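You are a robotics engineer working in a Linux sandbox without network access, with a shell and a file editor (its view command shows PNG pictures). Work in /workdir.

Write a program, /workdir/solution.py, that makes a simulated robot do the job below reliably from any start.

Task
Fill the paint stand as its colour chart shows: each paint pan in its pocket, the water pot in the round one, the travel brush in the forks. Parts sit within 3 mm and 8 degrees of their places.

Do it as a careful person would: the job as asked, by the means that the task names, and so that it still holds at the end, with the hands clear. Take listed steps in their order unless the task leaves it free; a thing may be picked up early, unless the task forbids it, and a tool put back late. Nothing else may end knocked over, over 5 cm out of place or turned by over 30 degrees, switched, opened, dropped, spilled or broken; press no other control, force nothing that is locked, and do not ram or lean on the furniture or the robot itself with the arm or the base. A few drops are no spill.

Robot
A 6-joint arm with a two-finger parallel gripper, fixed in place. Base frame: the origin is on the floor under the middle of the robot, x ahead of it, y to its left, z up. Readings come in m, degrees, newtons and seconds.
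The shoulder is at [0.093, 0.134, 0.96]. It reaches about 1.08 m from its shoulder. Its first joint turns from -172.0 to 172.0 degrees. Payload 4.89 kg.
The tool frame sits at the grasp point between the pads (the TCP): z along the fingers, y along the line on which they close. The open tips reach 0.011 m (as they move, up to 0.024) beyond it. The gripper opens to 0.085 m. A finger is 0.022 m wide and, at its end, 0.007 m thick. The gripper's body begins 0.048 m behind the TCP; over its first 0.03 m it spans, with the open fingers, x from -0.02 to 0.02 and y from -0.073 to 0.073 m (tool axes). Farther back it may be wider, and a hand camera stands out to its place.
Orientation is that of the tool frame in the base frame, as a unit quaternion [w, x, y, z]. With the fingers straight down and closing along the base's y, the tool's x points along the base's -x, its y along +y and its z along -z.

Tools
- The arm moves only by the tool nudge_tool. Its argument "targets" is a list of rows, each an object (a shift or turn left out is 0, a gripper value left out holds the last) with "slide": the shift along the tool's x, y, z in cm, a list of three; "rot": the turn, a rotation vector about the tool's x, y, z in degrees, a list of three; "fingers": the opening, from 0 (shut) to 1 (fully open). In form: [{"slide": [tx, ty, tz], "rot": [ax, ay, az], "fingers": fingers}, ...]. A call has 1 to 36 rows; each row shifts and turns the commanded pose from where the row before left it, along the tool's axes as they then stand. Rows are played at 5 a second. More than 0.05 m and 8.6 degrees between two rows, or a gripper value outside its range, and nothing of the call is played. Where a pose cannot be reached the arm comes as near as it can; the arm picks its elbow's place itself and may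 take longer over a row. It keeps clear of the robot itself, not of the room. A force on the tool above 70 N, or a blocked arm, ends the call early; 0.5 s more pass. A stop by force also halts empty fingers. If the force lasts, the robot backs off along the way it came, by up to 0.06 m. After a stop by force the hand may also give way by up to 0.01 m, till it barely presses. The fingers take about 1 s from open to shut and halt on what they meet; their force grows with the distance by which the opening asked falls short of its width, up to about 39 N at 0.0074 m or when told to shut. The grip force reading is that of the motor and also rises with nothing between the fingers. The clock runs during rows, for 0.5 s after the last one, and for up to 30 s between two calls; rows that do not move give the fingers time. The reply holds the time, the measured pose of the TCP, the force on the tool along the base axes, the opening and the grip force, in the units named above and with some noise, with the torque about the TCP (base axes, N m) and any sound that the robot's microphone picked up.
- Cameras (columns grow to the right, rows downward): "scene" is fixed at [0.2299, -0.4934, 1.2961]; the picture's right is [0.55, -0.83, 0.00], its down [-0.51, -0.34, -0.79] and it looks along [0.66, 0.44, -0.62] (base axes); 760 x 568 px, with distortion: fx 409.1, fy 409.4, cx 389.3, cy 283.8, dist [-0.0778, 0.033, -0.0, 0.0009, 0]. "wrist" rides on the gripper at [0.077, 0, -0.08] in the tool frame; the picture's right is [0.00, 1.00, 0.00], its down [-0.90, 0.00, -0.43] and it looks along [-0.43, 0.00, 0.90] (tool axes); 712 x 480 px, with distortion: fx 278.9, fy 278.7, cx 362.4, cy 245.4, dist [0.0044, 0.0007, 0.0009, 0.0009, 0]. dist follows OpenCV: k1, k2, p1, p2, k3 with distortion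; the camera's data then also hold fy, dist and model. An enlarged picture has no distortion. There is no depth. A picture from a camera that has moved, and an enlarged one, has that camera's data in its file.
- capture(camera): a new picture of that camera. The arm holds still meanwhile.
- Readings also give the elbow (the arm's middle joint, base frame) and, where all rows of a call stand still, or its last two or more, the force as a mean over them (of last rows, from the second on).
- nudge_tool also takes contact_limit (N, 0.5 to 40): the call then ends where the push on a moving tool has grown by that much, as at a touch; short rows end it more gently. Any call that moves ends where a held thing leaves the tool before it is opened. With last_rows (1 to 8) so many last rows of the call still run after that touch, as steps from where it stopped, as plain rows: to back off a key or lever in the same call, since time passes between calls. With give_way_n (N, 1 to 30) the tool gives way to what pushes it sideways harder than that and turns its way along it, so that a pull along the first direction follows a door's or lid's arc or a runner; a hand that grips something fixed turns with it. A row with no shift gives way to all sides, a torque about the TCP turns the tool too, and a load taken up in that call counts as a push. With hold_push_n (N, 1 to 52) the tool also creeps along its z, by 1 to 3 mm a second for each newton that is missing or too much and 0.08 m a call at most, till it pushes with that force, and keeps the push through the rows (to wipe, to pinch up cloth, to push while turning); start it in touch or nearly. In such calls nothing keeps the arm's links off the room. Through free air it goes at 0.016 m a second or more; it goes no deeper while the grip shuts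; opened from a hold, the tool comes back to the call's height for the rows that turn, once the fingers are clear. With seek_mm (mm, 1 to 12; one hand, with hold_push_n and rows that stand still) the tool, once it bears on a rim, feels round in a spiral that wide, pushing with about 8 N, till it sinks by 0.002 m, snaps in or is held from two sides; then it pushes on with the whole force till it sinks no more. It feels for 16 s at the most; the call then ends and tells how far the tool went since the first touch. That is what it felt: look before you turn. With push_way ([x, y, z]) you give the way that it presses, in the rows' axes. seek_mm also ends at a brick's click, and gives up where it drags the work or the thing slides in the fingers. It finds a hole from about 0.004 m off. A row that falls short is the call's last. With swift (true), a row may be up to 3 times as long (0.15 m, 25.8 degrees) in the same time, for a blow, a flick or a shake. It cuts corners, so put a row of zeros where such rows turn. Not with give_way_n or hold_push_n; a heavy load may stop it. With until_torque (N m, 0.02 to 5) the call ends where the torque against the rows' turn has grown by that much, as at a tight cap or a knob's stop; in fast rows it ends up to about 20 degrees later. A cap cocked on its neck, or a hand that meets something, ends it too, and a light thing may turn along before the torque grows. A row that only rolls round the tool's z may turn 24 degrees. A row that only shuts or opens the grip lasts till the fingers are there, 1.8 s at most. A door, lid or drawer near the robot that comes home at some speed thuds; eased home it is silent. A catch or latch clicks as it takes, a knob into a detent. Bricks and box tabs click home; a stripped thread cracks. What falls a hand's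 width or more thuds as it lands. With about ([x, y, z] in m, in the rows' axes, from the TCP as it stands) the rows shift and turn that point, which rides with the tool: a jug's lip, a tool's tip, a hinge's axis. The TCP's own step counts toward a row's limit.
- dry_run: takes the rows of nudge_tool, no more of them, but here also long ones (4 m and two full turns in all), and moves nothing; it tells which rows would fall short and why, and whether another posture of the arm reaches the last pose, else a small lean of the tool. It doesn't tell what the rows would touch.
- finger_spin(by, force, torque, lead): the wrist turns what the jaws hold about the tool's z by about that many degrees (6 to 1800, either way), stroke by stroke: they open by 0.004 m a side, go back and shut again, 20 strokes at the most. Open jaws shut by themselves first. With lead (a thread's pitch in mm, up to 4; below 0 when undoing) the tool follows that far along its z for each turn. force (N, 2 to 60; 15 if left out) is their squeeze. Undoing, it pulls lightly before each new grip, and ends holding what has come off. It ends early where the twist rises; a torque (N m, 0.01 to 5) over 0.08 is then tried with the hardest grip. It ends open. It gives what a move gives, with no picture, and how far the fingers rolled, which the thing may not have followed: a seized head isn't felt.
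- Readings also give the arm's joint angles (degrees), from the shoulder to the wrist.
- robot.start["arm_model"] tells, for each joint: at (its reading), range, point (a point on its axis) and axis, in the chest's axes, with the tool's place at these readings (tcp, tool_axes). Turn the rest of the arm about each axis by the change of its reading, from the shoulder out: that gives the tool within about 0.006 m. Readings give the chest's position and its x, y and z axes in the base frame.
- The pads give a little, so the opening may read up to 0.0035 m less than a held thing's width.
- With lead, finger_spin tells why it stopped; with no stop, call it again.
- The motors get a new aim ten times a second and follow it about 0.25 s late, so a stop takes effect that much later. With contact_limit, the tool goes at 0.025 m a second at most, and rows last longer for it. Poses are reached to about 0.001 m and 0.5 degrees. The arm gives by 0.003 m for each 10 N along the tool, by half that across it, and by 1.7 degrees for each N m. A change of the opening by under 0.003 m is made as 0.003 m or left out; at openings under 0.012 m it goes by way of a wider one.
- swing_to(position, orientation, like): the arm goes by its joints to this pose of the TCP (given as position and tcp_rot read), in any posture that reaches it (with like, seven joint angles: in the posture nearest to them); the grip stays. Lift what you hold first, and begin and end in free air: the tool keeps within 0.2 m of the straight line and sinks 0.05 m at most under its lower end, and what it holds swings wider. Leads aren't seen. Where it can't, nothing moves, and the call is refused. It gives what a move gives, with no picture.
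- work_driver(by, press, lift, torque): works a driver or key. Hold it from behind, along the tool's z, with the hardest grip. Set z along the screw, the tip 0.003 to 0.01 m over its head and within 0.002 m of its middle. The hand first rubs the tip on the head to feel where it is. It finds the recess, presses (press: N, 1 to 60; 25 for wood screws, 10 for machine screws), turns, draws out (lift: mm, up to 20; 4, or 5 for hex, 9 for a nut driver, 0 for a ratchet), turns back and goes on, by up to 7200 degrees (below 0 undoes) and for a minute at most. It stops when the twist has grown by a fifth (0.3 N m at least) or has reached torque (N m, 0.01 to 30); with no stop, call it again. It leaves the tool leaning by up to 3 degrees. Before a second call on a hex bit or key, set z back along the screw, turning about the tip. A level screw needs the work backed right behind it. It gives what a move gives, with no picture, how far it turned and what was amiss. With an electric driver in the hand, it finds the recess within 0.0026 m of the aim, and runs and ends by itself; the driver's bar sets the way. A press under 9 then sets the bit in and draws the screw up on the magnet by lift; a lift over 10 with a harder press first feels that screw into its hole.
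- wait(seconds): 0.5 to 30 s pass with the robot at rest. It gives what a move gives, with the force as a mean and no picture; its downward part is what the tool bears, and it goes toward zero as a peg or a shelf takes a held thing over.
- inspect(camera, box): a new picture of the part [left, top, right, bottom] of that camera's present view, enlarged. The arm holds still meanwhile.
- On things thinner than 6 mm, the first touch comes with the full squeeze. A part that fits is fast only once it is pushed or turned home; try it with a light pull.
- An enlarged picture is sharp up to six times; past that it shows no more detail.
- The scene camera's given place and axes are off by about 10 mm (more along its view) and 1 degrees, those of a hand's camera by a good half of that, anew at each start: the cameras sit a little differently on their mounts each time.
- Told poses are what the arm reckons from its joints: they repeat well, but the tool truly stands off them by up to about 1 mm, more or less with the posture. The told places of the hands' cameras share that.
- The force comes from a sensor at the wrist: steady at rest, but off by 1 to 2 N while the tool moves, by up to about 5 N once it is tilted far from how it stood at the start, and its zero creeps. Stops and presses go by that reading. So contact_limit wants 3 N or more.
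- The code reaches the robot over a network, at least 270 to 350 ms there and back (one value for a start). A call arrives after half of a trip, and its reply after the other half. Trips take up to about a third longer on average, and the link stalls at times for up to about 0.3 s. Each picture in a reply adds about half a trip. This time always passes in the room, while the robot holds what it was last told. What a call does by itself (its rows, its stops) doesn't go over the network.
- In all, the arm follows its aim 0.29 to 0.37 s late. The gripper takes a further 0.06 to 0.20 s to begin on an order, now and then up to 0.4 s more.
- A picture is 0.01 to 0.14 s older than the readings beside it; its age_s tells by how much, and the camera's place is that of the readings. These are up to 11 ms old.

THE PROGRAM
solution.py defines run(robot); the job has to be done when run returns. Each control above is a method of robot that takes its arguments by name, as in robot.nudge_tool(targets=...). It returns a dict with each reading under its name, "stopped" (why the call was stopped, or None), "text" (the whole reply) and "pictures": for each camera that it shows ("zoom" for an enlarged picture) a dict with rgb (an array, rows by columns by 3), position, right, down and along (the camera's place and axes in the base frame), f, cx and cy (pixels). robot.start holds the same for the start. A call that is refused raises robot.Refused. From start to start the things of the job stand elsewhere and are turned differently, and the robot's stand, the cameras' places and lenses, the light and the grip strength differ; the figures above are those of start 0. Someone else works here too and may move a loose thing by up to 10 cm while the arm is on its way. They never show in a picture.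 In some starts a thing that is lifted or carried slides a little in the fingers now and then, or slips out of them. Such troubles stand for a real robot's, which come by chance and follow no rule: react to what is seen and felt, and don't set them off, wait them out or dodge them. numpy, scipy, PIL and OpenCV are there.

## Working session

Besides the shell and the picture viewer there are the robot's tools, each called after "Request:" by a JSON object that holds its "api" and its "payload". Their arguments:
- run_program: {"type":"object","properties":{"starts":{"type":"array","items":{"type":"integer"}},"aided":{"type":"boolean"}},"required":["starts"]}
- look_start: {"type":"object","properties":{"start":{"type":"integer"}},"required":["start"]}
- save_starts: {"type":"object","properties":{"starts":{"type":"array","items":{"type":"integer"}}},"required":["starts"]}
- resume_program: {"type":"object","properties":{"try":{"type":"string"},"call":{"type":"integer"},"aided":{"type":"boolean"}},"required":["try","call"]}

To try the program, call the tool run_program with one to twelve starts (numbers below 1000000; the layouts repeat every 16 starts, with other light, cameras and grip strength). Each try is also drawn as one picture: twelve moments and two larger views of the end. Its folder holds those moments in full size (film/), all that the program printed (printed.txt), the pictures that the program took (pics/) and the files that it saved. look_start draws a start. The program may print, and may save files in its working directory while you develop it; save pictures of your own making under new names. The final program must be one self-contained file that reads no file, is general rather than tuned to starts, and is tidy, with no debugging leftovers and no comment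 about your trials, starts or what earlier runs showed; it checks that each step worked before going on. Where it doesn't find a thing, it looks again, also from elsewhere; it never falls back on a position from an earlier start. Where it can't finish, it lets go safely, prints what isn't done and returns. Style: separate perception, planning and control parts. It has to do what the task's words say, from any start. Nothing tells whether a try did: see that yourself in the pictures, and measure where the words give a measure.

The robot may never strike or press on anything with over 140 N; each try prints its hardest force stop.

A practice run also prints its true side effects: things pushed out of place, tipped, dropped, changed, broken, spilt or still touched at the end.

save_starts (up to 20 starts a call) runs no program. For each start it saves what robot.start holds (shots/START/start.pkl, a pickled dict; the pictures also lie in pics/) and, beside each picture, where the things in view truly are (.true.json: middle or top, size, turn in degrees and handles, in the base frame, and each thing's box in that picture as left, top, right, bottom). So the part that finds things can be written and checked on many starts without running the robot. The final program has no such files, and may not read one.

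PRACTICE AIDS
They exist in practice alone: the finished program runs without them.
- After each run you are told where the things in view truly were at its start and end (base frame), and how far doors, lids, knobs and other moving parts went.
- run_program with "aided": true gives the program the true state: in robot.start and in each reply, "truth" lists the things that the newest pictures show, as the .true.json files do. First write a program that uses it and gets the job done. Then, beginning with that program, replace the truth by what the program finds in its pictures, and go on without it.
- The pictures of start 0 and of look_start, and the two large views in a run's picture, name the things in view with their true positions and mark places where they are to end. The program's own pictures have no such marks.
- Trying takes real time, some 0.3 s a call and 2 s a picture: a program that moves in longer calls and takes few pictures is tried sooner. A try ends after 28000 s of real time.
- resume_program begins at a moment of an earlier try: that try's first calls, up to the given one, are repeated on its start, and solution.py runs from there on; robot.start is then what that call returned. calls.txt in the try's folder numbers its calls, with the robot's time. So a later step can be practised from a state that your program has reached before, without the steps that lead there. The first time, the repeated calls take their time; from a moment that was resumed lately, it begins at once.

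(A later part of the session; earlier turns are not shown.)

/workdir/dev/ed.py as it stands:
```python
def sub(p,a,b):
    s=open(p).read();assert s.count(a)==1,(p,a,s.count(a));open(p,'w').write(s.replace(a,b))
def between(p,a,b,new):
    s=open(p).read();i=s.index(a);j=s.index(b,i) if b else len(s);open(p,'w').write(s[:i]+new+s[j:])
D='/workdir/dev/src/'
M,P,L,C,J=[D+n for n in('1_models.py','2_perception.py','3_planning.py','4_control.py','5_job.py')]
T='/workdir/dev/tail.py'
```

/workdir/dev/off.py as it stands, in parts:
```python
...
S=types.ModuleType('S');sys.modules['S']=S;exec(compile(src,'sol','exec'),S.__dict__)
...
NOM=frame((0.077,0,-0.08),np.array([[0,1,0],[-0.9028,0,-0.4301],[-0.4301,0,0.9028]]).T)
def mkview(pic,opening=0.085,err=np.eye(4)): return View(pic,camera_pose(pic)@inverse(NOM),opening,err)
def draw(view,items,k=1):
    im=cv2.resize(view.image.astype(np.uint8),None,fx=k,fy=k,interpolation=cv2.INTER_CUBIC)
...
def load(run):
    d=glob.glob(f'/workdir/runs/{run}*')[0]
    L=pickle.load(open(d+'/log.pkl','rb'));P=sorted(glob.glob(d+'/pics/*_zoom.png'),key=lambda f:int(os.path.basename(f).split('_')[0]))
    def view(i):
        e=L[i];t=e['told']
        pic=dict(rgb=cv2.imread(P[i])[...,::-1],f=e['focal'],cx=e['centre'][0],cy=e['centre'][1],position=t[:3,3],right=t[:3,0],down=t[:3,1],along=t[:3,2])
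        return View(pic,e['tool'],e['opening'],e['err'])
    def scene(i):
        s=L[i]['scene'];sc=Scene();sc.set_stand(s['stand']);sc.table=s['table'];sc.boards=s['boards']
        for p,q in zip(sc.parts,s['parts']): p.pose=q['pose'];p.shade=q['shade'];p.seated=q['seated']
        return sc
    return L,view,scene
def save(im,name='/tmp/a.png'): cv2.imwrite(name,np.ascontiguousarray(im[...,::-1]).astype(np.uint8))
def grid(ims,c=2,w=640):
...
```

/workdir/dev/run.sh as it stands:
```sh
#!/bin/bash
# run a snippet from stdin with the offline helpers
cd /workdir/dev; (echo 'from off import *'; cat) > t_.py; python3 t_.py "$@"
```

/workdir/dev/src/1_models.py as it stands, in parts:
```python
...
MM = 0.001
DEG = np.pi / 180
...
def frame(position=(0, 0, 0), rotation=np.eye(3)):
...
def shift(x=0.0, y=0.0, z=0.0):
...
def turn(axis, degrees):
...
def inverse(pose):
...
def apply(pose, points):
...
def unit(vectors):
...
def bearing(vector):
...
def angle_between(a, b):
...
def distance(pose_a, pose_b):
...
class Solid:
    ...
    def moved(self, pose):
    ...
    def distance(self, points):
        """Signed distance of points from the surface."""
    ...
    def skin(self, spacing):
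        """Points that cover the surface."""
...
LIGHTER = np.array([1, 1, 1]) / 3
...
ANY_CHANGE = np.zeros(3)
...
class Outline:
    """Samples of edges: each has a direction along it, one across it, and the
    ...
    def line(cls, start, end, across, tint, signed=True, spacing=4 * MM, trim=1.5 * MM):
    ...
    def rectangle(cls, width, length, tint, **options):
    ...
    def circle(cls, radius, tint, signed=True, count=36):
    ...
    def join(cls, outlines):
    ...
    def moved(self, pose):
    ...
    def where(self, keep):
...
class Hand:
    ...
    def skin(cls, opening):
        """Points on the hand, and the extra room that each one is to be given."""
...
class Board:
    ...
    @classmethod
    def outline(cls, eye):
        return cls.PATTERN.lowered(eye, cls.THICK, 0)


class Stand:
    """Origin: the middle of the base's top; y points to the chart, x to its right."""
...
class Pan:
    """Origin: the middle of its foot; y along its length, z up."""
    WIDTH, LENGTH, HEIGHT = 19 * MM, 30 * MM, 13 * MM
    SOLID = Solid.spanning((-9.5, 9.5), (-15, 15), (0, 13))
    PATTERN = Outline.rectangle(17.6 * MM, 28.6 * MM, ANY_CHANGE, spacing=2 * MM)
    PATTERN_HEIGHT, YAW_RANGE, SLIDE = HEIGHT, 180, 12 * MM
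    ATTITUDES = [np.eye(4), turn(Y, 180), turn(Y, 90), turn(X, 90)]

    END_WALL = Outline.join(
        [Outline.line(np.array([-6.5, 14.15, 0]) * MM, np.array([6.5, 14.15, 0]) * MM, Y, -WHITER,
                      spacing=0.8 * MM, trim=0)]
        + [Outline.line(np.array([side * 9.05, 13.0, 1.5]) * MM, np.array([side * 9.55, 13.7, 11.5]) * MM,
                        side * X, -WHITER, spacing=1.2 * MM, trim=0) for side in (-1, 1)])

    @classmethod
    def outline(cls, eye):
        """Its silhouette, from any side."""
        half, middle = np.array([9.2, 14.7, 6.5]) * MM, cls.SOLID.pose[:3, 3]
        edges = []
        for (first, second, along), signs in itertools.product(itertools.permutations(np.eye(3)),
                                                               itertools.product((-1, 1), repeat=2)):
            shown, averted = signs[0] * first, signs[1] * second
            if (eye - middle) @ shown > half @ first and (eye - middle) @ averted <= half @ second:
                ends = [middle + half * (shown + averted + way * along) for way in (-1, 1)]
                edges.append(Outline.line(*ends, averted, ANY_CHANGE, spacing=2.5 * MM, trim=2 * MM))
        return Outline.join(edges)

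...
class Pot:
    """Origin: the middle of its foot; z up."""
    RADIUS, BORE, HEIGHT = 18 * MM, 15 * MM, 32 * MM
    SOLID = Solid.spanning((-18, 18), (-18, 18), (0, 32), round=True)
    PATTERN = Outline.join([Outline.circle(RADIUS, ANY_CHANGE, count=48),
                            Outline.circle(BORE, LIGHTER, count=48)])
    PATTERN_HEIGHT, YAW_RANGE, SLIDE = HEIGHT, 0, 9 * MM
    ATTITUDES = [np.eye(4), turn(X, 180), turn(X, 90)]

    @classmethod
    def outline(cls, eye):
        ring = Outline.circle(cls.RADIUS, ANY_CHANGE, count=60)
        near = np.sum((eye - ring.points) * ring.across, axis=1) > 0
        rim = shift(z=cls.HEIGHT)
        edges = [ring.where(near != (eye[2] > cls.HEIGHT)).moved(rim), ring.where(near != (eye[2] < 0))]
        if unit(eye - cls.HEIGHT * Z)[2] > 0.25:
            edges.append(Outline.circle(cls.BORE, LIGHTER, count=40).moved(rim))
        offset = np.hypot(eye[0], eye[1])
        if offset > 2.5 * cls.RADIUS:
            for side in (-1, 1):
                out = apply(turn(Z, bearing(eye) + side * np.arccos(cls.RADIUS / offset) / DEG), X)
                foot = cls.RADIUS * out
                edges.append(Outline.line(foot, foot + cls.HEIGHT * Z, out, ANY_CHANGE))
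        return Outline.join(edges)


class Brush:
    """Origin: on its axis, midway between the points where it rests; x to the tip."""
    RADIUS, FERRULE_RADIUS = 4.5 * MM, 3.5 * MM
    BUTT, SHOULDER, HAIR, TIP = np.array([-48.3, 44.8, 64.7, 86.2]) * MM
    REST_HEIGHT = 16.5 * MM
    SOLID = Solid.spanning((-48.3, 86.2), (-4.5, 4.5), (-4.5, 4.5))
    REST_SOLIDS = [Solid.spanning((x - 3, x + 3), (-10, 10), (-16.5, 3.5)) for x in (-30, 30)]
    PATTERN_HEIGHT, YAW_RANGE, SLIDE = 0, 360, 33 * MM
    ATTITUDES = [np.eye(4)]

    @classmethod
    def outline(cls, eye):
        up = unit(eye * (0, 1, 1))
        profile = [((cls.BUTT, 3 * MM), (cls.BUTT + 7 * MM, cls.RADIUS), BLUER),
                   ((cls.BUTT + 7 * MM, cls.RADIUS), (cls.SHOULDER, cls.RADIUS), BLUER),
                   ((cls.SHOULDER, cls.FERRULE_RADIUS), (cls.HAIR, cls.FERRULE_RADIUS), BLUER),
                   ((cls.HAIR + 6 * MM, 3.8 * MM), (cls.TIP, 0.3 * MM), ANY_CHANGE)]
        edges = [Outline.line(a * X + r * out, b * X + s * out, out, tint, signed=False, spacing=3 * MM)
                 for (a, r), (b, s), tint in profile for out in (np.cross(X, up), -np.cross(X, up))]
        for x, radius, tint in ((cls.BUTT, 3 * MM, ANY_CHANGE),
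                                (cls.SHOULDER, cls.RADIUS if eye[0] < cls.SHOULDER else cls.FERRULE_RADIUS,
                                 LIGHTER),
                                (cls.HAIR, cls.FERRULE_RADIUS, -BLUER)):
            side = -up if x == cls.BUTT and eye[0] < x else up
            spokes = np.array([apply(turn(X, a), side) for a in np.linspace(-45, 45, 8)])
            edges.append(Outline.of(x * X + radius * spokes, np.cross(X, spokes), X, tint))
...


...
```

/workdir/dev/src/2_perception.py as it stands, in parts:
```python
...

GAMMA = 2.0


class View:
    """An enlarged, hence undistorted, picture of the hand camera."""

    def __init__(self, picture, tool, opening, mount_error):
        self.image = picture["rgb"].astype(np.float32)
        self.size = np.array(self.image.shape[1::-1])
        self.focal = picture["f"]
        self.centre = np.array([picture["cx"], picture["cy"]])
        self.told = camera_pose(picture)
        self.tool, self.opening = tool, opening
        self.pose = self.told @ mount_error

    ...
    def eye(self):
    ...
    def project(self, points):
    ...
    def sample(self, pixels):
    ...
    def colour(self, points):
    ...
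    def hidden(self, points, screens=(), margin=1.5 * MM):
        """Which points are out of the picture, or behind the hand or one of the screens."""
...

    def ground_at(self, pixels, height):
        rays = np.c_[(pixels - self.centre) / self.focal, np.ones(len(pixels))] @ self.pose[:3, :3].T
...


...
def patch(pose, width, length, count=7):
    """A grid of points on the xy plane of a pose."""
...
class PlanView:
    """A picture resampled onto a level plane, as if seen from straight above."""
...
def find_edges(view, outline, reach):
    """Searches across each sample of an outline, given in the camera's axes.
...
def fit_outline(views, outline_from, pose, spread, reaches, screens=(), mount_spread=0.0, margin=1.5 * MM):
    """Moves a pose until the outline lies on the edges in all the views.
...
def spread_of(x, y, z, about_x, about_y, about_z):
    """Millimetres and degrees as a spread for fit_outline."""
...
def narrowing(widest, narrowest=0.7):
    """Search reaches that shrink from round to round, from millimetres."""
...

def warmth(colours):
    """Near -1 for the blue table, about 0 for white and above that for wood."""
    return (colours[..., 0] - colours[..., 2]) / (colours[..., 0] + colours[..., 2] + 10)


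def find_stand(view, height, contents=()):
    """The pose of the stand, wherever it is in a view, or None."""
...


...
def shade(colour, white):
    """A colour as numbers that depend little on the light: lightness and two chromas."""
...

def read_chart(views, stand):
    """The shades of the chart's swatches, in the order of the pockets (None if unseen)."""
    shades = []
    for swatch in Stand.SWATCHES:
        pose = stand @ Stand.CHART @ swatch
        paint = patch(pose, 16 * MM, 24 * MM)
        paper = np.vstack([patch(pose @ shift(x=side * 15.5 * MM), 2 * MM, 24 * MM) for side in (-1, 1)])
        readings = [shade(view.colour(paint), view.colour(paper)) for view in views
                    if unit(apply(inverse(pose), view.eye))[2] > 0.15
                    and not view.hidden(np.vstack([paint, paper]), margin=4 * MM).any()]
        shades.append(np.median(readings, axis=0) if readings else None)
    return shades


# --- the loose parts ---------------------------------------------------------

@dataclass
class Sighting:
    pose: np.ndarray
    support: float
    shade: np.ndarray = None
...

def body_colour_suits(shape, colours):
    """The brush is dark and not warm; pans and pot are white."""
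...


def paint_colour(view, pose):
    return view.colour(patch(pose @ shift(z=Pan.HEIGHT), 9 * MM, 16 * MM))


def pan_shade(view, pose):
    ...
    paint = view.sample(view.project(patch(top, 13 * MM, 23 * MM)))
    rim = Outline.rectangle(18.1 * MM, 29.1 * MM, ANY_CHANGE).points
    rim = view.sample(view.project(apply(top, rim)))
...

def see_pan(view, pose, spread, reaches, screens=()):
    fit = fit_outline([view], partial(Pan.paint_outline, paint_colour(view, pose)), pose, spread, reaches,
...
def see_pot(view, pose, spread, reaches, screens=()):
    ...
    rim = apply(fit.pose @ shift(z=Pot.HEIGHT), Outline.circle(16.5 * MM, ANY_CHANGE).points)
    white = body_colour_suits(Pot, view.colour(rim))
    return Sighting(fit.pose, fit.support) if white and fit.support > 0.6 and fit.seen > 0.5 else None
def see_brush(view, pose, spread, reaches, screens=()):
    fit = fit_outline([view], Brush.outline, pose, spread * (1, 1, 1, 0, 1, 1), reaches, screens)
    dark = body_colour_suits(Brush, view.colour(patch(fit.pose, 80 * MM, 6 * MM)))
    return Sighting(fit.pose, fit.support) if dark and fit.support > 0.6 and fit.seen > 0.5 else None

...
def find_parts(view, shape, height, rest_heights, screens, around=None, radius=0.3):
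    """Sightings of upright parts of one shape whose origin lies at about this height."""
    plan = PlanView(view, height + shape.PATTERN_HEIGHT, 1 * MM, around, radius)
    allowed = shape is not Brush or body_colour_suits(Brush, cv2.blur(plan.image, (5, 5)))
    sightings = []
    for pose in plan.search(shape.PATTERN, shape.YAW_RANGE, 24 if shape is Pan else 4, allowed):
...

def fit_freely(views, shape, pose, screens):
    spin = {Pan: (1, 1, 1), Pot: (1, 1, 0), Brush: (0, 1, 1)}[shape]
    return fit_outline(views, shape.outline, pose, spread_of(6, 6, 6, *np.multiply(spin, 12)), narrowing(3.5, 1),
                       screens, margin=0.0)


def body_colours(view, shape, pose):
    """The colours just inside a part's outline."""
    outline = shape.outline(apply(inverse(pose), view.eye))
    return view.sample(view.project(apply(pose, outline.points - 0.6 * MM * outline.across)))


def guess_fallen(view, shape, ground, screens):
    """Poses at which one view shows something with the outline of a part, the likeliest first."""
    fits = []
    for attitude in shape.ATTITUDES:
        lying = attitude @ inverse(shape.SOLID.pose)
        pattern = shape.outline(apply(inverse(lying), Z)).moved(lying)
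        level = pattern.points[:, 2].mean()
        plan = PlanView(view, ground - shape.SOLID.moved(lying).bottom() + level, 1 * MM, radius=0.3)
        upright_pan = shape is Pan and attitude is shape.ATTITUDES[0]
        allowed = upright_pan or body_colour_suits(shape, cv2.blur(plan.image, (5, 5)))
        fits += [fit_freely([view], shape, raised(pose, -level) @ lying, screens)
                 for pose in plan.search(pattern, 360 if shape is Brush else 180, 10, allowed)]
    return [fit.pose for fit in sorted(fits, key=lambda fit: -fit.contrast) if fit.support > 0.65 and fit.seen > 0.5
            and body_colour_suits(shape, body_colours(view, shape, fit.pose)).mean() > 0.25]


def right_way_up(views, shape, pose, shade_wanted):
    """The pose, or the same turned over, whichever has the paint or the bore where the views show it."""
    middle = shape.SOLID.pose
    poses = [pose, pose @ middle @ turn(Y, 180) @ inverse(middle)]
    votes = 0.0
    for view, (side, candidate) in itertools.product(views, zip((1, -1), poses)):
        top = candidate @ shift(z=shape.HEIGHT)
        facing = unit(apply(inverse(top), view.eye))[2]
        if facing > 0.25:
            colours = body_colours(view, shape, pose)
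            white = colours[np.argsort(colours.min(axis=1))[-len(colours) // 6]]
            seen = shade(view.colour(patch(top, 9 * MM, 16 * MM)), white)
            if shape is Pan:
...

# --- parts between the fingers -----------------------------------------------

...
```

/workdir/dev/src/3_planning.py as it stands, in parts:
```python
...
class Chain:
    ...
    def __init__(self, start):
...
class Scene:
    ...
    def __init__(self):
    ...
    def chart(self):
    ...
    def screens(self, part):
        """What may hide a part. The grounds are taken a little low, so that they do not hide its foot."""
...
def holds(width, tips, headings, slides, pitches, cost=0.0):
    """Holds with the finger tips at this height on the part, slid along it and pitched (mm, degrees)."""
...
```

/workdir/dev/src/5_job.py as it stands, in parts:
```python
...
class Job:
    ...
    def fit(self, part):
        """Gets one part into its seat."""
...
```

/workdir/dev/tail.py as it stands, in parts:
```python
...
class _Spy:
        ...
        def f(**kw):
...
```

View /tmp/a.png

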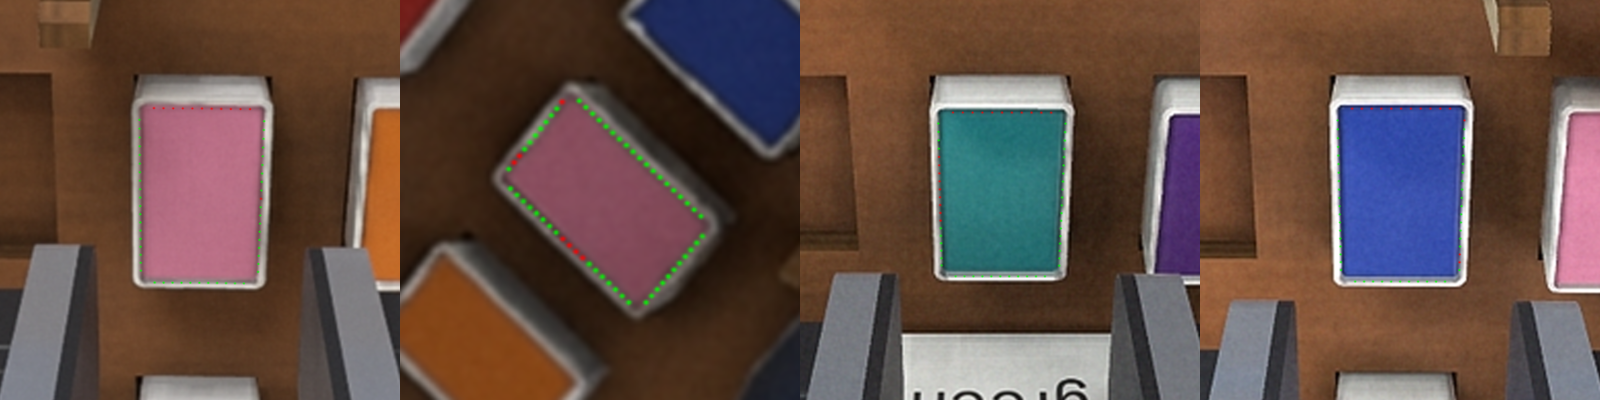

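```bash
cd /workdir && cat >> dev/off.py <<'E'
def paper_of(L,view,scene):
    st=next(e['scene']['stand'] for e in L if e['scene'] and e['scene']['parts'][0]['shade'] is not None)
    err=next(e['err'] for e in L if not np.allclose(e['err'],np.eye(4)));cs=[]
    for i in range(1,7):
        v=view(i);v.pose=v.told@err
        for sw in Stand.SWATCHES:
            pose=st@Stand.CHART@sw;paper=np.vstack([patch(pose @ shift(x=side * 15.5 * MM), 2 * MM, 24 * MM) for side in (-1, 1)])
            if unit(apply(inverse(pose), v.eye))[2] > 0.15 and not v.hidden(paper,margin=4*MM).any(): cs.append(v.colour(paper))
    cs=np.array(cs);return np.median(cs/cs.mean(1,keepdims=True),axis=0),cs
E
dev/run.sh <<'E'
ims=[]
for run,ii in (('013_start17',(20,22,8)),('013_start28',(129,130,36)),('013_start18',(42,47,106)),('013_start20',(35,36,126))):
    L,view,scene=load(run);w,cs=paper_of(L,view,scene);print(run,w,np.std(cs/cs.mean(1,keepdims=True),axis=0),cs.mean(1).min(),cs.mean(1).max())
    for i in ii:
        v=view(i);im=cv2.GaussianBlur(v.image,(0,0),1)/w;r=im.min(2)/im.max(2)
        ims+= [v.image, cv2.applyColorMap(np.clip((r-.6)/.4*255,0,255).astype(np.uint8),cv2.COLORMAP_JET)[...,::-1]]
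save(grid(ims,6,300))
E
```

```text
013_start17 [1.0353421  1.0002322  0.96350926] [0.00851635 0.00173604 0.00855685] 182.3553 247.896
013_start28 [0.9984904  1.0063989  0.99524355] [0.01507594 0.00626486 0.01181396] 219.23112 242.93489
013_start18 [1.0199938 1.0057521 0.973564 ] [0.00917688 0.00377574 0.00729619] 187.25618 231.44987
013_start20 [0.98542994 1.0155371  0.99918115] [0.00774472 0.00307021 0.00587877] 218.63704 243.51921
```

View /tmp/a.png

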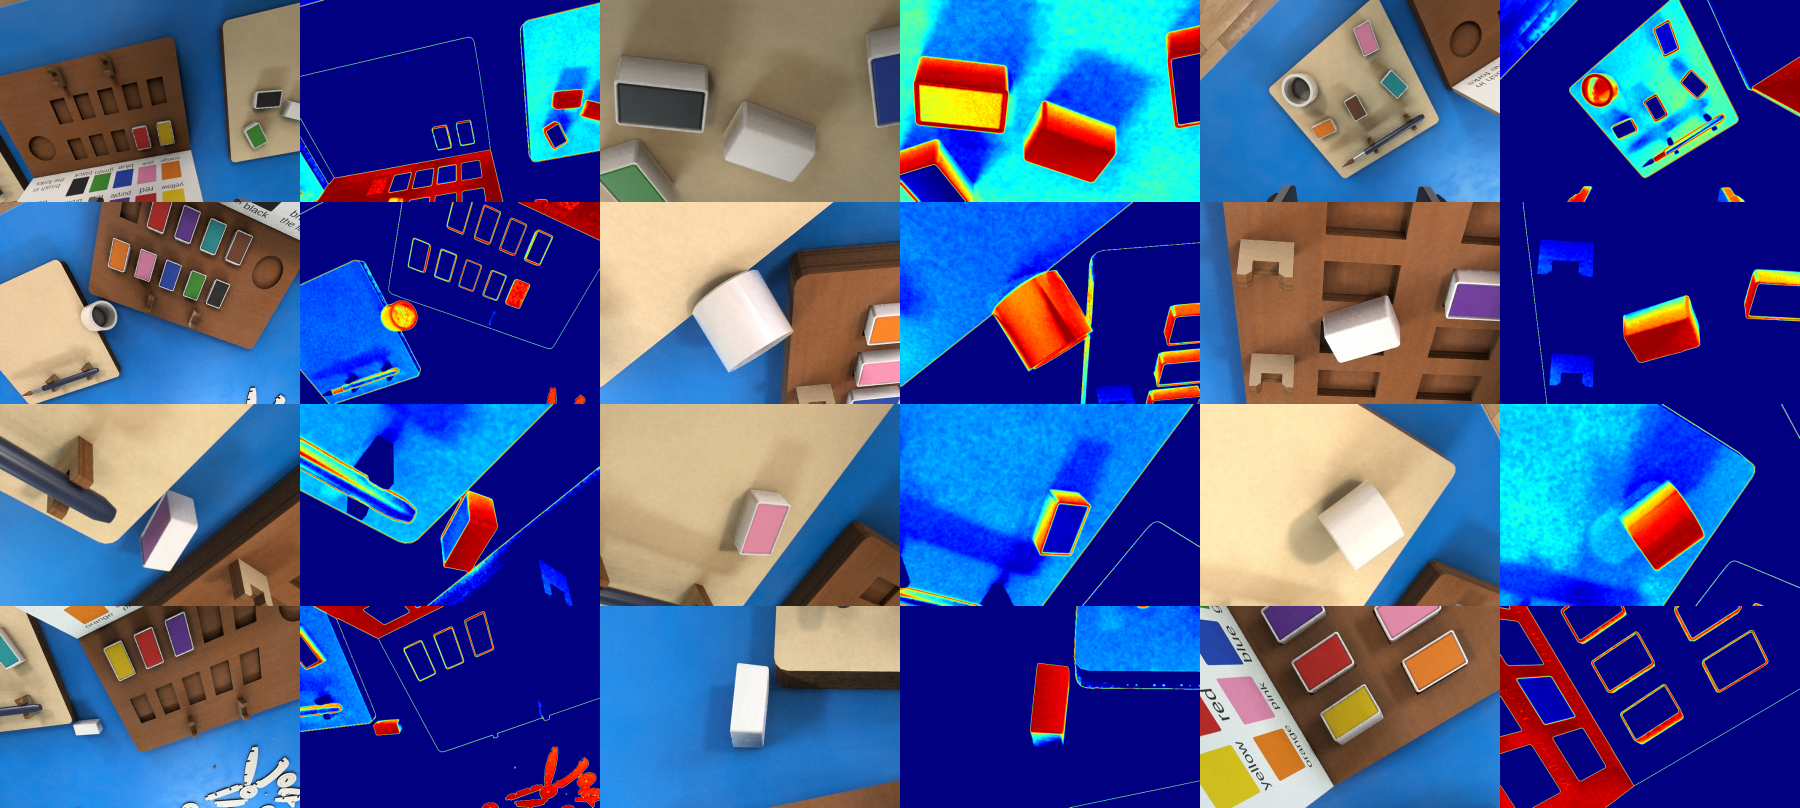

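```bash
cd /workdir && ls runs; dev/run.sh <<'E'
import os
for run,ii in (('013_start17',(7,8,139,141,144,150)),('013_start28',(129,189,190,191,194,195,200,205,206,207,212,248,251,253)),('013_start18',(7,8,116,119)),('013_start20',(7,8,111,114,121)),('011_start2',(7,8)),('011_start4',(7,8)),('011_start10',(7,8)),('010_start3',(7,8)),('010_start7',(7,8)),('010_start8',(7,8)),('010_start9',(7,8)),('010_start14',(7,8))):
  try: L,view,scene=load(run)
  except Exception as e: continue
  w,cs=paper_of(L,view,scene)
  for i in ii:
    v=view(i);v.image=v.image/w.astype(np.float32);sc=scene(i)
    tr=[t for t in L[i]['truth'] or [] if t['name'].startswith('travel')]
    for h in (sc.table+.0325,sc.table+.0045):
      for s in find_parts(v,Brush,h,partial(sc.rest_heights,Brush),[sc.chart()]):
        ok=any(np.linalg.norm(np.array(t['centre'])[:2]-apply(s.pose,Brush.SOLID.pose[:3,3])[:2])<.02 for t in tr)
        col=lambda x,l,wd: np.round(v.colour(patch(s.pose@shift(x=x*MM),l*MM,wd*MM))).astype(int).tolist()
        print(run,i,ok,round(s.support,2),'handle',col(0,80,6),'ferr',col(55,14,4),'hair',col(73,10,3))
E
```

```text
002_start1
003_start1
004_start1
006_start1
007_start0
007_start10
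007_start4
007_start6
008_start1
009_start0
009_start2
009_start3
009_start4
009_start5
009_start6
010_start0
010_start11
010_start13
010_start14
010_start15
010_start2
010_start3
010_start7
010_start8
010_start9
011_start10
011_start12
011_start2
011_start4
012_start12
013_start17
013_start18
013_start20
013_start28
013_start17 8 True 0.9 handle [55, 61, 76] ferr [145, 149, 152] hair [101, 69, 51]
013_start17 8 True 0.85 handle [59, 65, 79] ferr [138, 140, 142] hair [99, 68, 50]
013_start17 139 True 0.96 handle [40, 49, 69] ferr [110, 110, 113] hair [99, 68, 49]
013_start17 139 True 0.68 handle [40, 49, 69] ferr [112, 112, 113] hair [99, 68, 48]
013_start17 141 True 0.73 handle [58, 63, 79] ferr [126, 125, 120] hair [115, 76, 54]
013_start17 141 True 0.69 handle [53, 61, 74] ferr [123, 121, 119] hair [115, 76, 55]
013_start17 144 True 0.8 handle [46, 53, 73] ferr [117, 116, 107] hair [109, 75, 53]
013_start17 144 True 0.83 handle [45, 52, 72] ferr [126, 123, 115] hair [109, 73, 52]
013_start17 144 False 0.65 handle [21, 17, 17] ferr [46, 53, 63] hair [23, 19, 18]
013_start17 150 True 0.85 handle [30, 33, 44] ferr [133, 133, 131] hair [86, 56, 38]
013_start17 150 True 0.85 handle [30, 33, 44] ferr [133, 133, 131] hair [86, 55, 38]
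013_start28 129 True 0.95 handle [54, 60, 79] ferr [138, 129, 125] hair [136, 83, 60]
013_start28 189 False 0.67 handle [11, 24, 36] ferr [12, 24, 38] hair [15, 23, 40]
013_start28 191 False 0.78 handle [28, 79, 136] ferr [32, 83, 146] hair [32, 84, 149]
013_start28 195 False 0.66 handle [14, 25, 38] ferr [11, 24, 33] hair [28, 28, 32]
013_start28 195 False 0.64 handle [14, 25, 36] ferr [12, 23, 30] hair [13, 25, 35]
013_start28 207 False 0.68 handle [14, 24, 36] ferr [12, 24, 34] hair [15, 26, 36]
013_start28 248 True 0.93 handle [58, 58, 73] ferr [141, 133, 132] hair [124, 77, 55]
013_start28 248 False 0.62 handle [26, 68, 121] ferr [128, 126, 125] hair [21, 47, 80]
013_start28 251 True 0.95 handle [51, 56, 77] ferr [129, 122, 124] hair [126, 80, 58]
013_start28 251 False 0.63 handle [27, 84, 145] ferr [25, 78, 137] hair [22, 78, 140]
013_start28 251 True 0.65 handle [53, 58, 78] ferr [124, 118, 113] hair [128, 85, 67]
013_start28 253 True 0.61 handle [39, 46, 64] ferr [145, 141, 149] hair [130, 86, 66]
013_start28 253 True 0.91 handle [38, 45, 67] ferr [157, 150, 154] hair [131, 87, 67]
013_start28 253 False 0.66 handle [34, 86, 150] ferr [28, 73, 130] hair [27, 70, 125]
013_start18 8 True 0.92 handle [83, 89, 101] ferr [167, 162, 158] hair [120, 78, 56]
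013_start18 8 True 0.92 handle [83, 89, 101] ferr [167, 162, 158] hair [120, 78, 56]
013_start18 116 True 0.87 handle [45, 51, 73] ferr [151, 157, 155] hair [136, 94, 72]
013_start18 119 False 0.86 handle [26, 79, 139] ferr [30, 91, 156] hair [33, 114, 188]
013_start18 119 True 0.89 handle [46, 53, 64] ferr [144, 144, 150] hair [125, 87, 66]
013_start18 119 False 0.86 handle [25, 79, 140] ferr [31, 91, 156] hair [33, 114, 189]
013_start20 8 True 0.93 handle [55, 60, 77] ferr [169, 159, 158] hair [117, 74, 55]
013_start20 111 True 0.87 handle [46, 52, 72] ferr [126, 122, 131] hair [106, 69, 54]
013_start20 111 True 0.88 handle [47, 53, 73] ferr [127, 123, 131] hair [105, 68, 53]
013_start20 114 True 0.81 handle [48, 55, 77] ferr [143, 149, 151] hair [124, 83, 62]
013_start20 114 True 0.77 handle [48, 55, 77] ferr [143, 149, 151] hair [124, 83, 61]
013_start20 121 True 0.94 handle [59, 64, 80] ferr [242, 231, 234] hair [119, 78, 57]
013_start20 121 True 0.75 handle [61, 65, 84] ferr [194, 186, 186] hair [115, 73, 52]
011_start2 8 True 0.92 handle [72, 75, 91] ferr [143, 142, 142] hair [114, 74, 55]
011_start2 8 True 0.92 handle [72, 75, 91] ferr [143, 142, 142] hair [114, 74, 55]
011_start4 8 True 0.88 handle [57, 60, 78] ferr [163, 151, 152] hair [116, 75, 56]
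011_start4 8 True 0.82 handle [56, 61, 77] ferr [164, 154, 153] hair [116, 75, 57]
011_start10 7 False 0.61 handle [28, 24, 26] ferr [34, 27, 23] hair [35, 27, 22]
011_start10 8 True 0.91 handle [55, 64, 83] ferr [139, 141, 143] hair [99, 68, 52]
011_start10 8 True 0.81 handle [57, 63, 83] ferr [139, 144, 151] hair [98, 68, 52]
010_start3 7 True 0.87 handle [55, 65, 85] ferr [153, 160, 171] hair [101, 71, 56]
010_start3 7 True 0.75 handle [57, 64, 86] ferr [153, 157, 164] hair [99, 71, 56]
010_start7 8 True 0.9 handle [61, 71, 87] ferr [143, 151, 159] hair [98, 70, 53]
010_start7 8 True 0.73 handle [59, 65, 82] ferr [138, 146, 154] hair [98, 70, 53]
010_start8 8 True 0.97 handle [95, 101, 119] ferr [177, 178, 179] hair [137, 93, 69]
010_start8 8 True 0.96 handle [95, 101, 119] ferr [177, 178, 179] hair [137, 93, 69]
010_start9 7 False 0.71 handle [37, 31, 30] ferr [39, 31, 27] hair [31, 25, 23]
010_start9 8 True 0.88 handle [73, 81, 107] ferr [190, 197, 207] hair [137, 96, 75]
010_start9 8 True 0.7 handle [74, 83, 106] ferr [187, 192, 202] hair [135, 95, 74]
010_start14 8 True 0.93 handle [72, 72, 87] ferr [140, 136, 137] hair [107, 69, 51]
010_start14 8 True 0.94 handle [72, 72, 87] ferr [140, 136, 137] hair [107, 69, 51]
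```

```bash
cd /workdir && rm -rf dev/src_v2 && cp -r dev/src dev/src_v2 && cd dev && python3 - <<'E'
from ed import *
sub(P,'''    def __init__(self, picture, tool, opening, mount_error):
        self.image = picture["rgb"].astype(np.float32)''','''    def __init__(self, picture, tool, opening, mount_error, cast):
        self.image = (picture["rgb"] / cast).astype(np.float32)''')
sub(P,'''    def ground_at(self, pixels, height):''','''    def colourless(self):
        """The same view with each pixel as light as it is free of colour, so that white things stand out."""
        plain = copy.copy(self)
        plain.image = np.dstack([255 * whiteness(cv2.GaussianBlur(self.image, (0, 0), 1))] * 3)
        return plain

    def ground_at(self, pixels, height):''')
sub(P,'''GAMMA = 2.0

''','''GAMMA = 2.0
WHITE = 0.8     # the least whiteness of the pans' and the pot's walls


def whiteness(colours):
    return colours.min(axis=-1) / (colours.max(axis=-1) + 3)


def warmth(colours):
    """Well below 0 for the blue table, about 0 for white and above that for wood."""
    return (colours[..., 0] - colours[..., 2]) / (colours[..., 0] + colours[..., 2] + 10)

''')
between(P,'def warmth(colours):\n    """Near -1','def find_stand','')
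between(P,'def read_chart','# --- the loose parts','''def read_chart(views, stand):
    """The shades of the chart's swatches, in the order of the pockets, and the colour cast of its paper.

    Returns None if a swatch is in none of the views."""
    shades, papers = [], []
    for swatch in Stand.SWATCHES:
        pose = stand @ Stand.CHART @ swatch
        paint = patch(pose, 16 * MM, 24 * MM)
        paper = np.vstack([patch(pose @ shift(x=side * 15.5 * MM), 2 * MM, 24 * MM) for side in (-1, 1)])
        readings = [(view.colour(paint), view.colour(paper)) for view in views
                    if unit(apply(inverse(pose), view.eye))[2] > 0.15
                    and not view.hidden(np.vstack([paint, paper]), margin=4 * MM).any()]
        if not readings:
            return None
        shades.append(np.median([shade(*reading) for reading in readings], axis=0))
        papers += [white / white.mean() for _, white in readings]
    return shades, np.median(papers, axis=0)


''')
between(P,'def body_colour_suits','def paint_colour','''def like_handle(colours):
    """The brush's handle is a dark, dull blue."""
    return (np.abs(warmth(colours) + 0.18) < 0.2) & (colours.max(axis=-1) < 170)


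def brush_colours_suit(view, pose, screens):
    """Whether a view shows the dark handle, the bright ferrule and the brown hair, as far as it can."""
    stretches = [patch(pose @ shift(x=middle * MM), length * MM, width * MM)
                 for middle, length, width in ((0, 80, 6), (55, 14, 4), (73, 10, 3))]
    handle, ferrule, hair = (view.colour(points) for points in stretches)
    tests = [like_handle(handle), whiteness(ferrule) > 0.7 and ferrule.mean() > 1.3 * handle.mean(),
             warmth(hair) > 0.15]
    shown = [test for test, points in zip(tests, stretches) if view.hidden(points, screens, 0.0).mean() < 0.4]
    return len(shown) > 1 and all(shown)


''')
between(P,'    rim = Outline.rectangle(18.1','def see_pan','''    rings = [Outline.rectangle(18 * MM, 29 * MM, ANY_CHANGE)]
    rings = [rings[0].points + step * MM * rings[0].across for step in (-0.4, 0, 0.4)]
    rings = view.sample(view.project(apply(top, rings)))
    rim = rings[rings.min(axis=2).argmax(axis=0), np.arange(rings.shape[1])]
    colour = np.median(paint, axis=0)
    white = rim[np.argsort(rim.min(axis=1))[len(rim) // 2:]].mean(axis=0)
    even = np.percentile(np.abs(paint - colour).max(axis=1), 80) < 30
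    framed = np.percentile(rim.min(axis=1), 25) > 1.08 * colour.min() + 5 and whiteness(white) > 0.68
    return shade(colour, white) if even and framed else None


''')
sub(P,'''    rings = [Outline.rectangle(18 * MM, 29 * MM, ANY_CHANGE)]
    rings = [rings[0].points + step * MM * rings[0].across for step in (-0.4, 0, 0.4)]
''','''    ring = Outline.rectangle(18.1 * MM, 29.1 * MM, ANY_CHANGE)
    rings = [ring.points + step * MM * ring.across for step in (-0.4, 0, 0.4)]
''')
sub(P,"white = body_colour_suits(Pot, view.colour(rim))","white = whiteness(view.colour(rim)) > WHITE")
sub(P,'''    dark = body_colour_suits(Brush, view.colour(patch(fit.pose, 80 * MM, 6 * MM)))
    return Sighting(fit.pose, fit.support) if dark and fit.support > 0.6 and fit.seen > 0.5 else None''','''    suits = fit.support > 0.6 and fit.seen > 0.5 and brush_colours_suit(view, fit.pose, screens)
    return Sighting(fit.pose, fit.support) if suits else None''')
sub(P,"body_colour_suits(Brush, cv2.blur(plan.image, (5, 5)))\n    sightings","like_handle(cv2.blur(plan.image, (3, 3)))\n    sightings")
between(P,'def fit_freely','# --- parts between the fingers','''def fit_freely(views, shape, pose, screens):
    """Fits a part in all its freedoms: the brush by its colours, the white parts by their silhouettes."""
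    spin = {Pan: (1, 1, 1), Pot: (1, 1, 0), Brush: (0, 1, 1)}[shape]
    return fit_outline(views, shape.outline if shape is Brush else shape.silhouette, pose,
                       spread_of(6, 6, 6, *np.multiply(spin, 15)), narrowing(4, 1), screens, margin=0.0)


def white_spots(view, table, screens):
    """Points near which a view shows something white that is none of the screens, the stoutest first."""
    plan = PlanView(view, table, 1.5 * MM)
    white = (whiteness(plan.image) > WHITE) & (plan.image.max(axis=-1) > 90) & plan.seen
    white[white] = ~view.hidden(plan.points[white], screens, 3 * MM)
    depth = cv2.distanceTransform(white.astype(np.uint8), cv2.DIST_L2, 3) * plan.cell
    count, labels = cv2.connectedComponents((depth > 2 * MM).astype(np.uint8))
    spots = sorted((labels == k for k in range(1, count)), key=lambda spot: -depth[spot].max())
    return [view.ground_at(view.project(plan.points[spot]), table + 18 * MM).mean(axis=0)
            for spot in spots if 20 < spot.sum() * (plan.cell / MM) ** 2 < 2500]


def white_middle(views, near, screens):
    """The middle of the space near a point that all the views show within white outlines, or None."""
    space = near + np.array(list(itertools.product(np.arange(-24, 25, 3) * MM, repeat=3)))
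    for solid in screens:
        space = space[solid.distance(space) > 2 * MM]
    for view in views:
        white = (view.image[..., 0] > 255 * WHITE).astype(np.uint8)
        cv2.drawContours(white, cv2.findContours(white, cv2.RETR_EXTERNAL, cv2.CHAIN_APPROX_SIMPLE)[0], -1, 1, -1)
        column, row = np.clip(view.project(space), 0, view.size - 1).astype(int).T
        space = space[white[row, column] > 0]
    return np.median(space, axis=0) if len(space) > 30 else None


def right_way_up(views, shape, pose, shade_wanted):
    """The pose, or the same turned over, whichever has the paint or the bore where the views show it."""
    middle = shape.SOLID.pose
    poses = [pose, pose @ middle @ turn(Y, 180) @ inverse(middle)]
    votes = 0.0
    for view, (side, candidate) in itertools.product(views, zip((1, -1), poses)):
        top = candidate @ shift(z=shape.HEIGHT)
        facing = unit(apply(inverse(top), view.eye))[2]
        if facing < 0.25:
            continue
        if shape is Pan:
            body = view.sample(view.project(shape.SOLID.moved(pose).skin(3 * MM)))
            seen = shade(view.colour(patch(top, 9 * MM, 16 * MM)), np.percentile(body.min(axis=1), 90))
            blank = np.linalg.norm(seen - (np.clip(seen[0], 0.45, 1), 0, 0))
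            votes += side * facing * (blank - np.linalg.norm(seen - shade_wanted))
        else:
            bore = Outline.circle(Pot.BORE, LIGHTER).moved(inverse(view.pose) @ top)
            votes += side * facing * (np.mean(find_edges(view, bore, MM)[2] > 4) - 0.4)
    return poses[int(votes < 0)]


def see_fallen_white(views, shape, shade_wanted, near, screens):
    """The pose of a pan or the pot that lies near a point, out of views from several sides; or None."""
    plain = [view.colourless() for view in views]
    middle = white_middle(plain, near, screens)
    if middle is None:
        return None
    fits = [fit_freely(plain, shape, frame(middle) @ turn(Z, yaw) @ attitude @ inverse(shape.SOLID.pose), screens)
            for yaw, attitude in itertools.product(range(0, 180, 30), shape.ATTITUDES)]
    best = max(fits, key=lambda fit: fit.contrast * np.sqrt(fit.seen))
    return right_way_up(views, shape, best.pose, shade_wanted) if best.support > 0.6 and best.seen > 0.4 else None


''')
sub(M,"    ATTITUDES = [np.eye(4), turn(Y, 180), turn(Y, 90), turn(X, 90)]","    ATTITUDES = [np.eye(4)] + [turn(axis, angle) for axis in (X, Y) for angle in (-45, 45, 90)]")
sub(M,"    ATTITUDES = [np.eye(4), turn(X, 180), turn(X, 90)]","    ATTITUDES = [turn(X, angle) for angle in (-45, 0, 45, 90)]")
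sub(M,"    ATTITUDES = [np.eye(4)]\n","")
sub(M,'''    def outline(cls, eye):
        """Its silhouette, from any side."""
''','''    def silhouette(cls, eye):
''')
sub(M,"Outline.line(*ends, averted, ANY_CHANGE, spacing=2.5 * MM, trim=2 * MM)","Outline.line(*ends, averted, -LIGHTER, spacing=2.5 * MM, trim=2 * MM)")
between(M,'''    def outline(cls, eye):
        ring = Outline.circle(cls.RADIUS''','class Brush','''    def silhouette(cls, eye, tint=-LIGHTER):
        ring = Outline.circle(cls.RADIUS, tint, count=60)
        near = np.sum((eye - ring.points) * ring.across, axis=1) > 0
        edges = [ring.where(near != (eye[2] > cls.HEIGHT)).moved(shift(z=cls.HEIGHT)),
                 ring.where(near != (eye[2] < 0))]
        offset = np.hypot(eye[0], eye[1])
        if offset > 2.5 * cls.RADIUS:
            for side in (-1, 1):
                out = apply(turn(Z, bearing(eye) + side * np.arccos(cls.RADIUS / offset) / DEG), X)
                foot = cls.RADIUS * out
                edges.append(Outline.line(foot, foot + cls.HEIGHT * Z, out, tint))
        return Outline.join(edges)

    @classmethod
    def outline(cls, eye):
        bore = Outline.circle(cls.BORE, LIGHTER, count=40).moved(shift(z=cls.HEIGHT))
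        return Outline.join([cls.silhouette(eye, ANY_CHANGE), bore])


''')
sub('/workdir/dev/off.py',"return View(pic,e['tool'],e['opening'],e['err'])","return View(pic,e['tool'],e['opening'],e['err'],cast[0])")
sub('/workdir/dev/off.py',"    def view(i):\n","    cast=[np.ones(3)]\n    def view(i):\n")
sub('/workdir/dev/off.py',"    return L,view,scene\n","    cast[0]=paper_of(L,view,scene)[0]\n    return L,view,scene\n")
sub('/workdir/dev/off.py',"opening,err)\ndef draw","opening,err,np.ones(3))\ndef draw")
E
cat > /workdir/dev/t5.py <<'E'
from off import *
NAMES='yellow red purple teal brown orange pink blue green black water travel'.split()
ims=[]
for run in sys.argv[1:]:
  L,view,scene=load(run)
  for i,e in enumerate(L):
    for n in e['notes']:
      if n[0]!='examine' or n[1]==11: continue
      k=n[1];sc=scene(i);part=sc.parts[k];g=apply(n[2][0],part.shape.SOLID.pose[:3,3]) if np.ndim(n[2])==3 else n[2]
      tr=[t for t in e['truth'] or [] if t['name'].startswith(NAMES[k]) and np.linalg.norm(np.array(t['centre'])-g)<.025]
      views=[view(j) for j in range(i-2,i+1)]
      if not all(v.holds(v.project(g[None]))[0] for v in views): continue
      t0=time.time();b=S.fit_freely;rec=[]
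      S.fit_freely=lambda *a:(rec.append(b(*a)),rec[-1])[1]
      pose=S.see_fallen_white(views,part.shape,part.shade,g,sc.screens(part));S.fit_freely=b
      best=max(rec,key=lambda f:f.contrast*np.sqrt(f.seen)) if rec else None
      c=None if pose is None else apply(pose,part.shape.SOLID.pose[:3,3])
      print(run[4:],i,NAMES[k],'true',[(t['yaw'],t['tilt']) for t in tr],'got',pose is not None and (np.round((c-(tr[0]['centre'] if tr else 0))*1e3,1).tolist(),round(bearing(pose[:3,0])),round(angle_between(pose[:3,2],Z))),best and (round(best.support,2),round(best.contrast,2),round(best.seen,2)),round(time.time()-t0,1),flush=True)
E
cd /workdir/dev; (python3 t5.py 013_start17 013_start18 013_start20 > /tmp/o1 2>&1 & python3 t5.py 013_start28 > /tmp/o2 2>&1; wait); cat /tmp/o1 /tmp/o2
```

```text
start17 23 purple true [(155.0, 180)] got ([0.5, -0.6, -0.6], -24, 178) (np.float64(0.94), np.float64(0.62), 1.0) 2.4
start17 27 purple true [] got False (np.float64(0.4), np.float64(0.34), 0.98) 2.2
start17 31 purple true [(155.0, 180)] got ([0.5, -0.6, -0.5], -24, 178) (np.float64(0.97), np.float64(0.63), 1.0) 2.5
start17 34 purple true [] got False None 0.1
start17 38 purple true [] got False None 0.1
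start17 41 purple true [] got False None 0.1
start17 45 purple true [] got False None 0.1
start17 49 purple true [(155.0, 180)] got ([0.6, -0.6, -0.7], -24, 178) (np.float64(0.95), np.float64(0.63), 1.0) 2.6
start17 53 purple true [] got False None 0.1
start17 56 purple true [] got False None 0.1
start17 60 purple true [(155.0, 180)] got ([0.4, -0.6, -0.6], -24, 178) (np.float64(0.97), np.float64(0.64), 1.0) 2.5
start17 64 purple true [(155.0, 180)] got ([0.4, -0.7, -0.5], -25, 178) (np.float64(0.96), np.float64(0.63), 1.0) 2.5
start17 69 purple true [(155.0, 89)] got ([0.6, -0.6, -0.9], 156, 88) (np.float64(0.91), np.float64(0.62), 1.0) 2.6
start17 74 purple true [(155.0, 0)] got ([0.4, -0.0, 0.6], -23, 2) (np.float64(0.91), np.float64(0.63), 1.0) 2.5
start17 79 purple true [(157.0, 0)] got ([0.1, -0.7, 0.5], 157, 1) (np.float64(0.9), np.float64(0.63), 1.0) 2.5
start17 99 orange true [(48.0, 0)] got ([-0.2, -0.9, 0.7], 48, 1) (np.float64(0.87), np.float64(0.74), 1.0) 2.6
start17 115 blue true [(111.0, 0)] got ([0.3, -0.5, 0.3], 111, 1) (np.float64(0.85), np.float64(0.59), 1.0) 2.6
start18 13 yellow true [(-133.0, 0)] got ([1.0, -0.2, 1.9], 47, 3) (np.float64(0.97), np.float64(0.86), 1.0) 2.5
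start18 24 purple true [(-76.0, 0)] got ([0.7, 0.3, 1.4], 104, 4) (np.float64(0.98), np.float64(0.67), 1.0) 2.6
start18 44 pink true [(-59.0, 89)] got ([0.5, -0.3, 1.4], 101, 89) (np.float64(0.92), np.float64(0.8), 0.99) 2.7
start18 49 pink true [(-58.0, 0)] got ([0.1, 0.2, 1.6], 123, 1) (np.float64(0.93), np.float64(0.6), 1.0) 2.5
start18 54 pink true [(-58.0, 89)] got ([-0.2, -0.1, 0.6], 117, 88) (np.float64(0.89), np.float64(0.6), 1.0) 2.6
start18 75 red true [(160.0, 0)] got ([0.0, -0.3, 1.8], 160, 2) (np.float64(0.97), np.float64(0.66), 1.0) 2.6
start18 96 water true [] got False None 0.1
start18 100 water true [] got False None 0.1
start18 104 water true [] got False None 0.1
start18 108 water true [(-104.0, 90)] got ([0.4, -0.4, 0.2], -105, 90) (np.float64(0.94), np.float64(0.61), 1.0) 1.5
start20 23 red true [(0.0, 0)] got ([0.6, -0.3, 1.6], -1, 2) (np.float64(0.97), np.float64(0.68), 1.0) 2.6
start20 38 pink true [(168.0, 89)] got ([-0.0, -1.2, 1.5], -18, 88) (np.float64(0.89), np.float64(0.76), 0.97) 2.5
start20 43 pink true [(168.0, 0)] got ([0.1, -0.5, 1.9], 168, 1) (np.float64(0.92), np.float64(0.63), 1.0) 2.5
start20 48 pink true [(168.0, 0)] got ([0.6, -1.2, 1.8], -12, 2) (np.float64(0.97), np.float64(0.66), 0.92) 2.6
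start20 63 green true [(-100.0, 0)] got ([0.6, -1.1, 1.8], 80, 2) (np.float64(0.96), np.float64(0.65), 1.0) 2.7
start20 68 green true [(-100.0, 0)] got ([0.6, -1.3, 1.8], 80, 2) (np.float64(0.99), np.float64(0.67), 1.0) 2.6
start20 83 orange true [(-97.0, 0)] got ([0.6, -1.2, 1.6], 83, 2) (np.float64(0.97), np.float64(0.65), 1.0) 2.5
start20 104 water true [(-69.0, 0)] got ([-0.3, -0.6, 1.2], 30, 0) (np.float64(0.94), np.float64(0.76), 1.0) 1.6
start20 127 yellow true [(96.0, 18)] got ([-0.2, -0.2, 0.9], 96, 17) (np.float64(0.97), np.float64(0.83), 0.83) 2.6
start20 131 yellow true [(96.0, 18)] got ([-0.2, -0.2, 0.8], 96, 20) (np.float64(1.0), np.float64(0.85), 0.85) 2.6
start20 135 yellow true [(96.0, 18)] got ([-0.2, -0.2, 0.9], 96, 20) (np.float64(1.0), np.float64(0.85), 0.85) 2.6
start28 23 purple true [(-61.0, 89)] got ([-0.2, -0.3, 0.3], 109, 89) (np.float64(0.93), np.float64(0.64), 0.88) 2.6
start28 28 purple true [(-31.0, 0)] got ([0.1, 0.1, 1.5], 150, 3) (np.float64(0.87), np.float64(0.6), 1.0) 2.7
start28 38 yellow true [(76.0, 180)] got ([-0.2, 0.1, 0.6], -104, 180) (np.float64(0.92), np.float64(0.77), 1.0) 2.6
start28 43 yellow true [] got False (np.float64(0.55), np.float64(0.4), 0.63) 2.7
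start28 47 yellow true [(106.0, 180)] got ([-0.5, 0.0, -0.2], -75, 172) (np.float64(0.89), np.float64(0.62), 0.82) 2.6
start28 52 yellow true [(165.0, 89)] got ([0.4, -0.3, 0.4], 26, 88) (np.float64(0.99), np.float64(0.7), 1.0) 2.7
start28 57 yellow true [(165.0, 89)] got ([-0.0, -0.2, 0.2], 3, 88) (np.float64(0.94), np.float64(0.67), 1.0) 2.7
start28 62 yellow true [(165.0, 0)] got ([-0.4, -0.1, 1.2], 166, 2) (np.float64(0.98), np.float64(0.67), 1.0) 2.6
start28 67 yellow true [(-134.0, 85)] got ([-0.4, -0.4, -0.6], -135, 85) (np.float64(0.97), np.float64(0.83), 0.85) 2.6
start28 73 red true [(-59.0, 89)] got ([-0.1, -0.2, 0.8], 129, 88) (np.float64(0.95), np.float64(0.8), 0.98) 2.7
start28 78 red true [(31.0, 89)] got ([-0.2, -0.2, 0.6], 47, 90) (np.float64(0.96), np.float64(0.68), 0.94) 2.6
start28 83 red true [(-31.0, 0)] got ([-0.1, -0.0, 1.4], 150, 3) (np.float64(0.92), np.float64(0.62), 1.0) 2.6
start28 132 water true [(-51.0, 45)] got ([0.1, 0.0, 0.4], 0, 45) (np.float64(0.93), np.float64(0.72), 1.0) 1.6
start28 137 water true [] got False (np.float64(0.26), np.float64(0.21), 0.72) 1.6
start28 141 water true [(-51.0, 45)] got ([0.0, 0.1, 0.4], 0, 44) (np.float64(0.94), np.float64(0.74), 1.0) 1.6
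start28 144 water true [] got False None 0.1
start28 148 water true [] got False None 0.1
start28 151 water true [] got False None 0.1
start28 155 water true [] got False (np.float64(0.26), np.float64(0.18), 0.82) 1.5
start28 159 water true [] got False None 0.1
start28 162 water true [] got False (np.float64(0.36), np.float64(0.25), 0.84) 1.5
start28 167 water true [] got False None 0.1
start28 170 water true [] got False None 0.1
start28 175 water true [] got False None 0.1
start28 178 water true [] got False None 0.1
start28 183 water true [] got False None 0.1
start28 186 water true [] got False None 0.1
start28 271 water true [] got False None 0.1
start28 275 water true [] got False None 0.1
start28 278 water true [] got False None 0.1
start28 282 water true [] got False None 0.1
start28 285 water true [] got False None 0.1
start28 289 water true [] got False (np.float64(0.26), np.float64(0.19), 0.76) 1.6
start28 293 water true [(-52.0, 45)] got ([-0.2, -0.2, 0.7], 164, 45) (np.float64(0.93), np.float64(0.73), 1.0) 1.6
start28 298 water true [(-118.0, 0)] got ([0.1, -0.2, 0.6], 150, 1) (np.float64(0.91), np.float64(0.63), 1.0) 1.6
```

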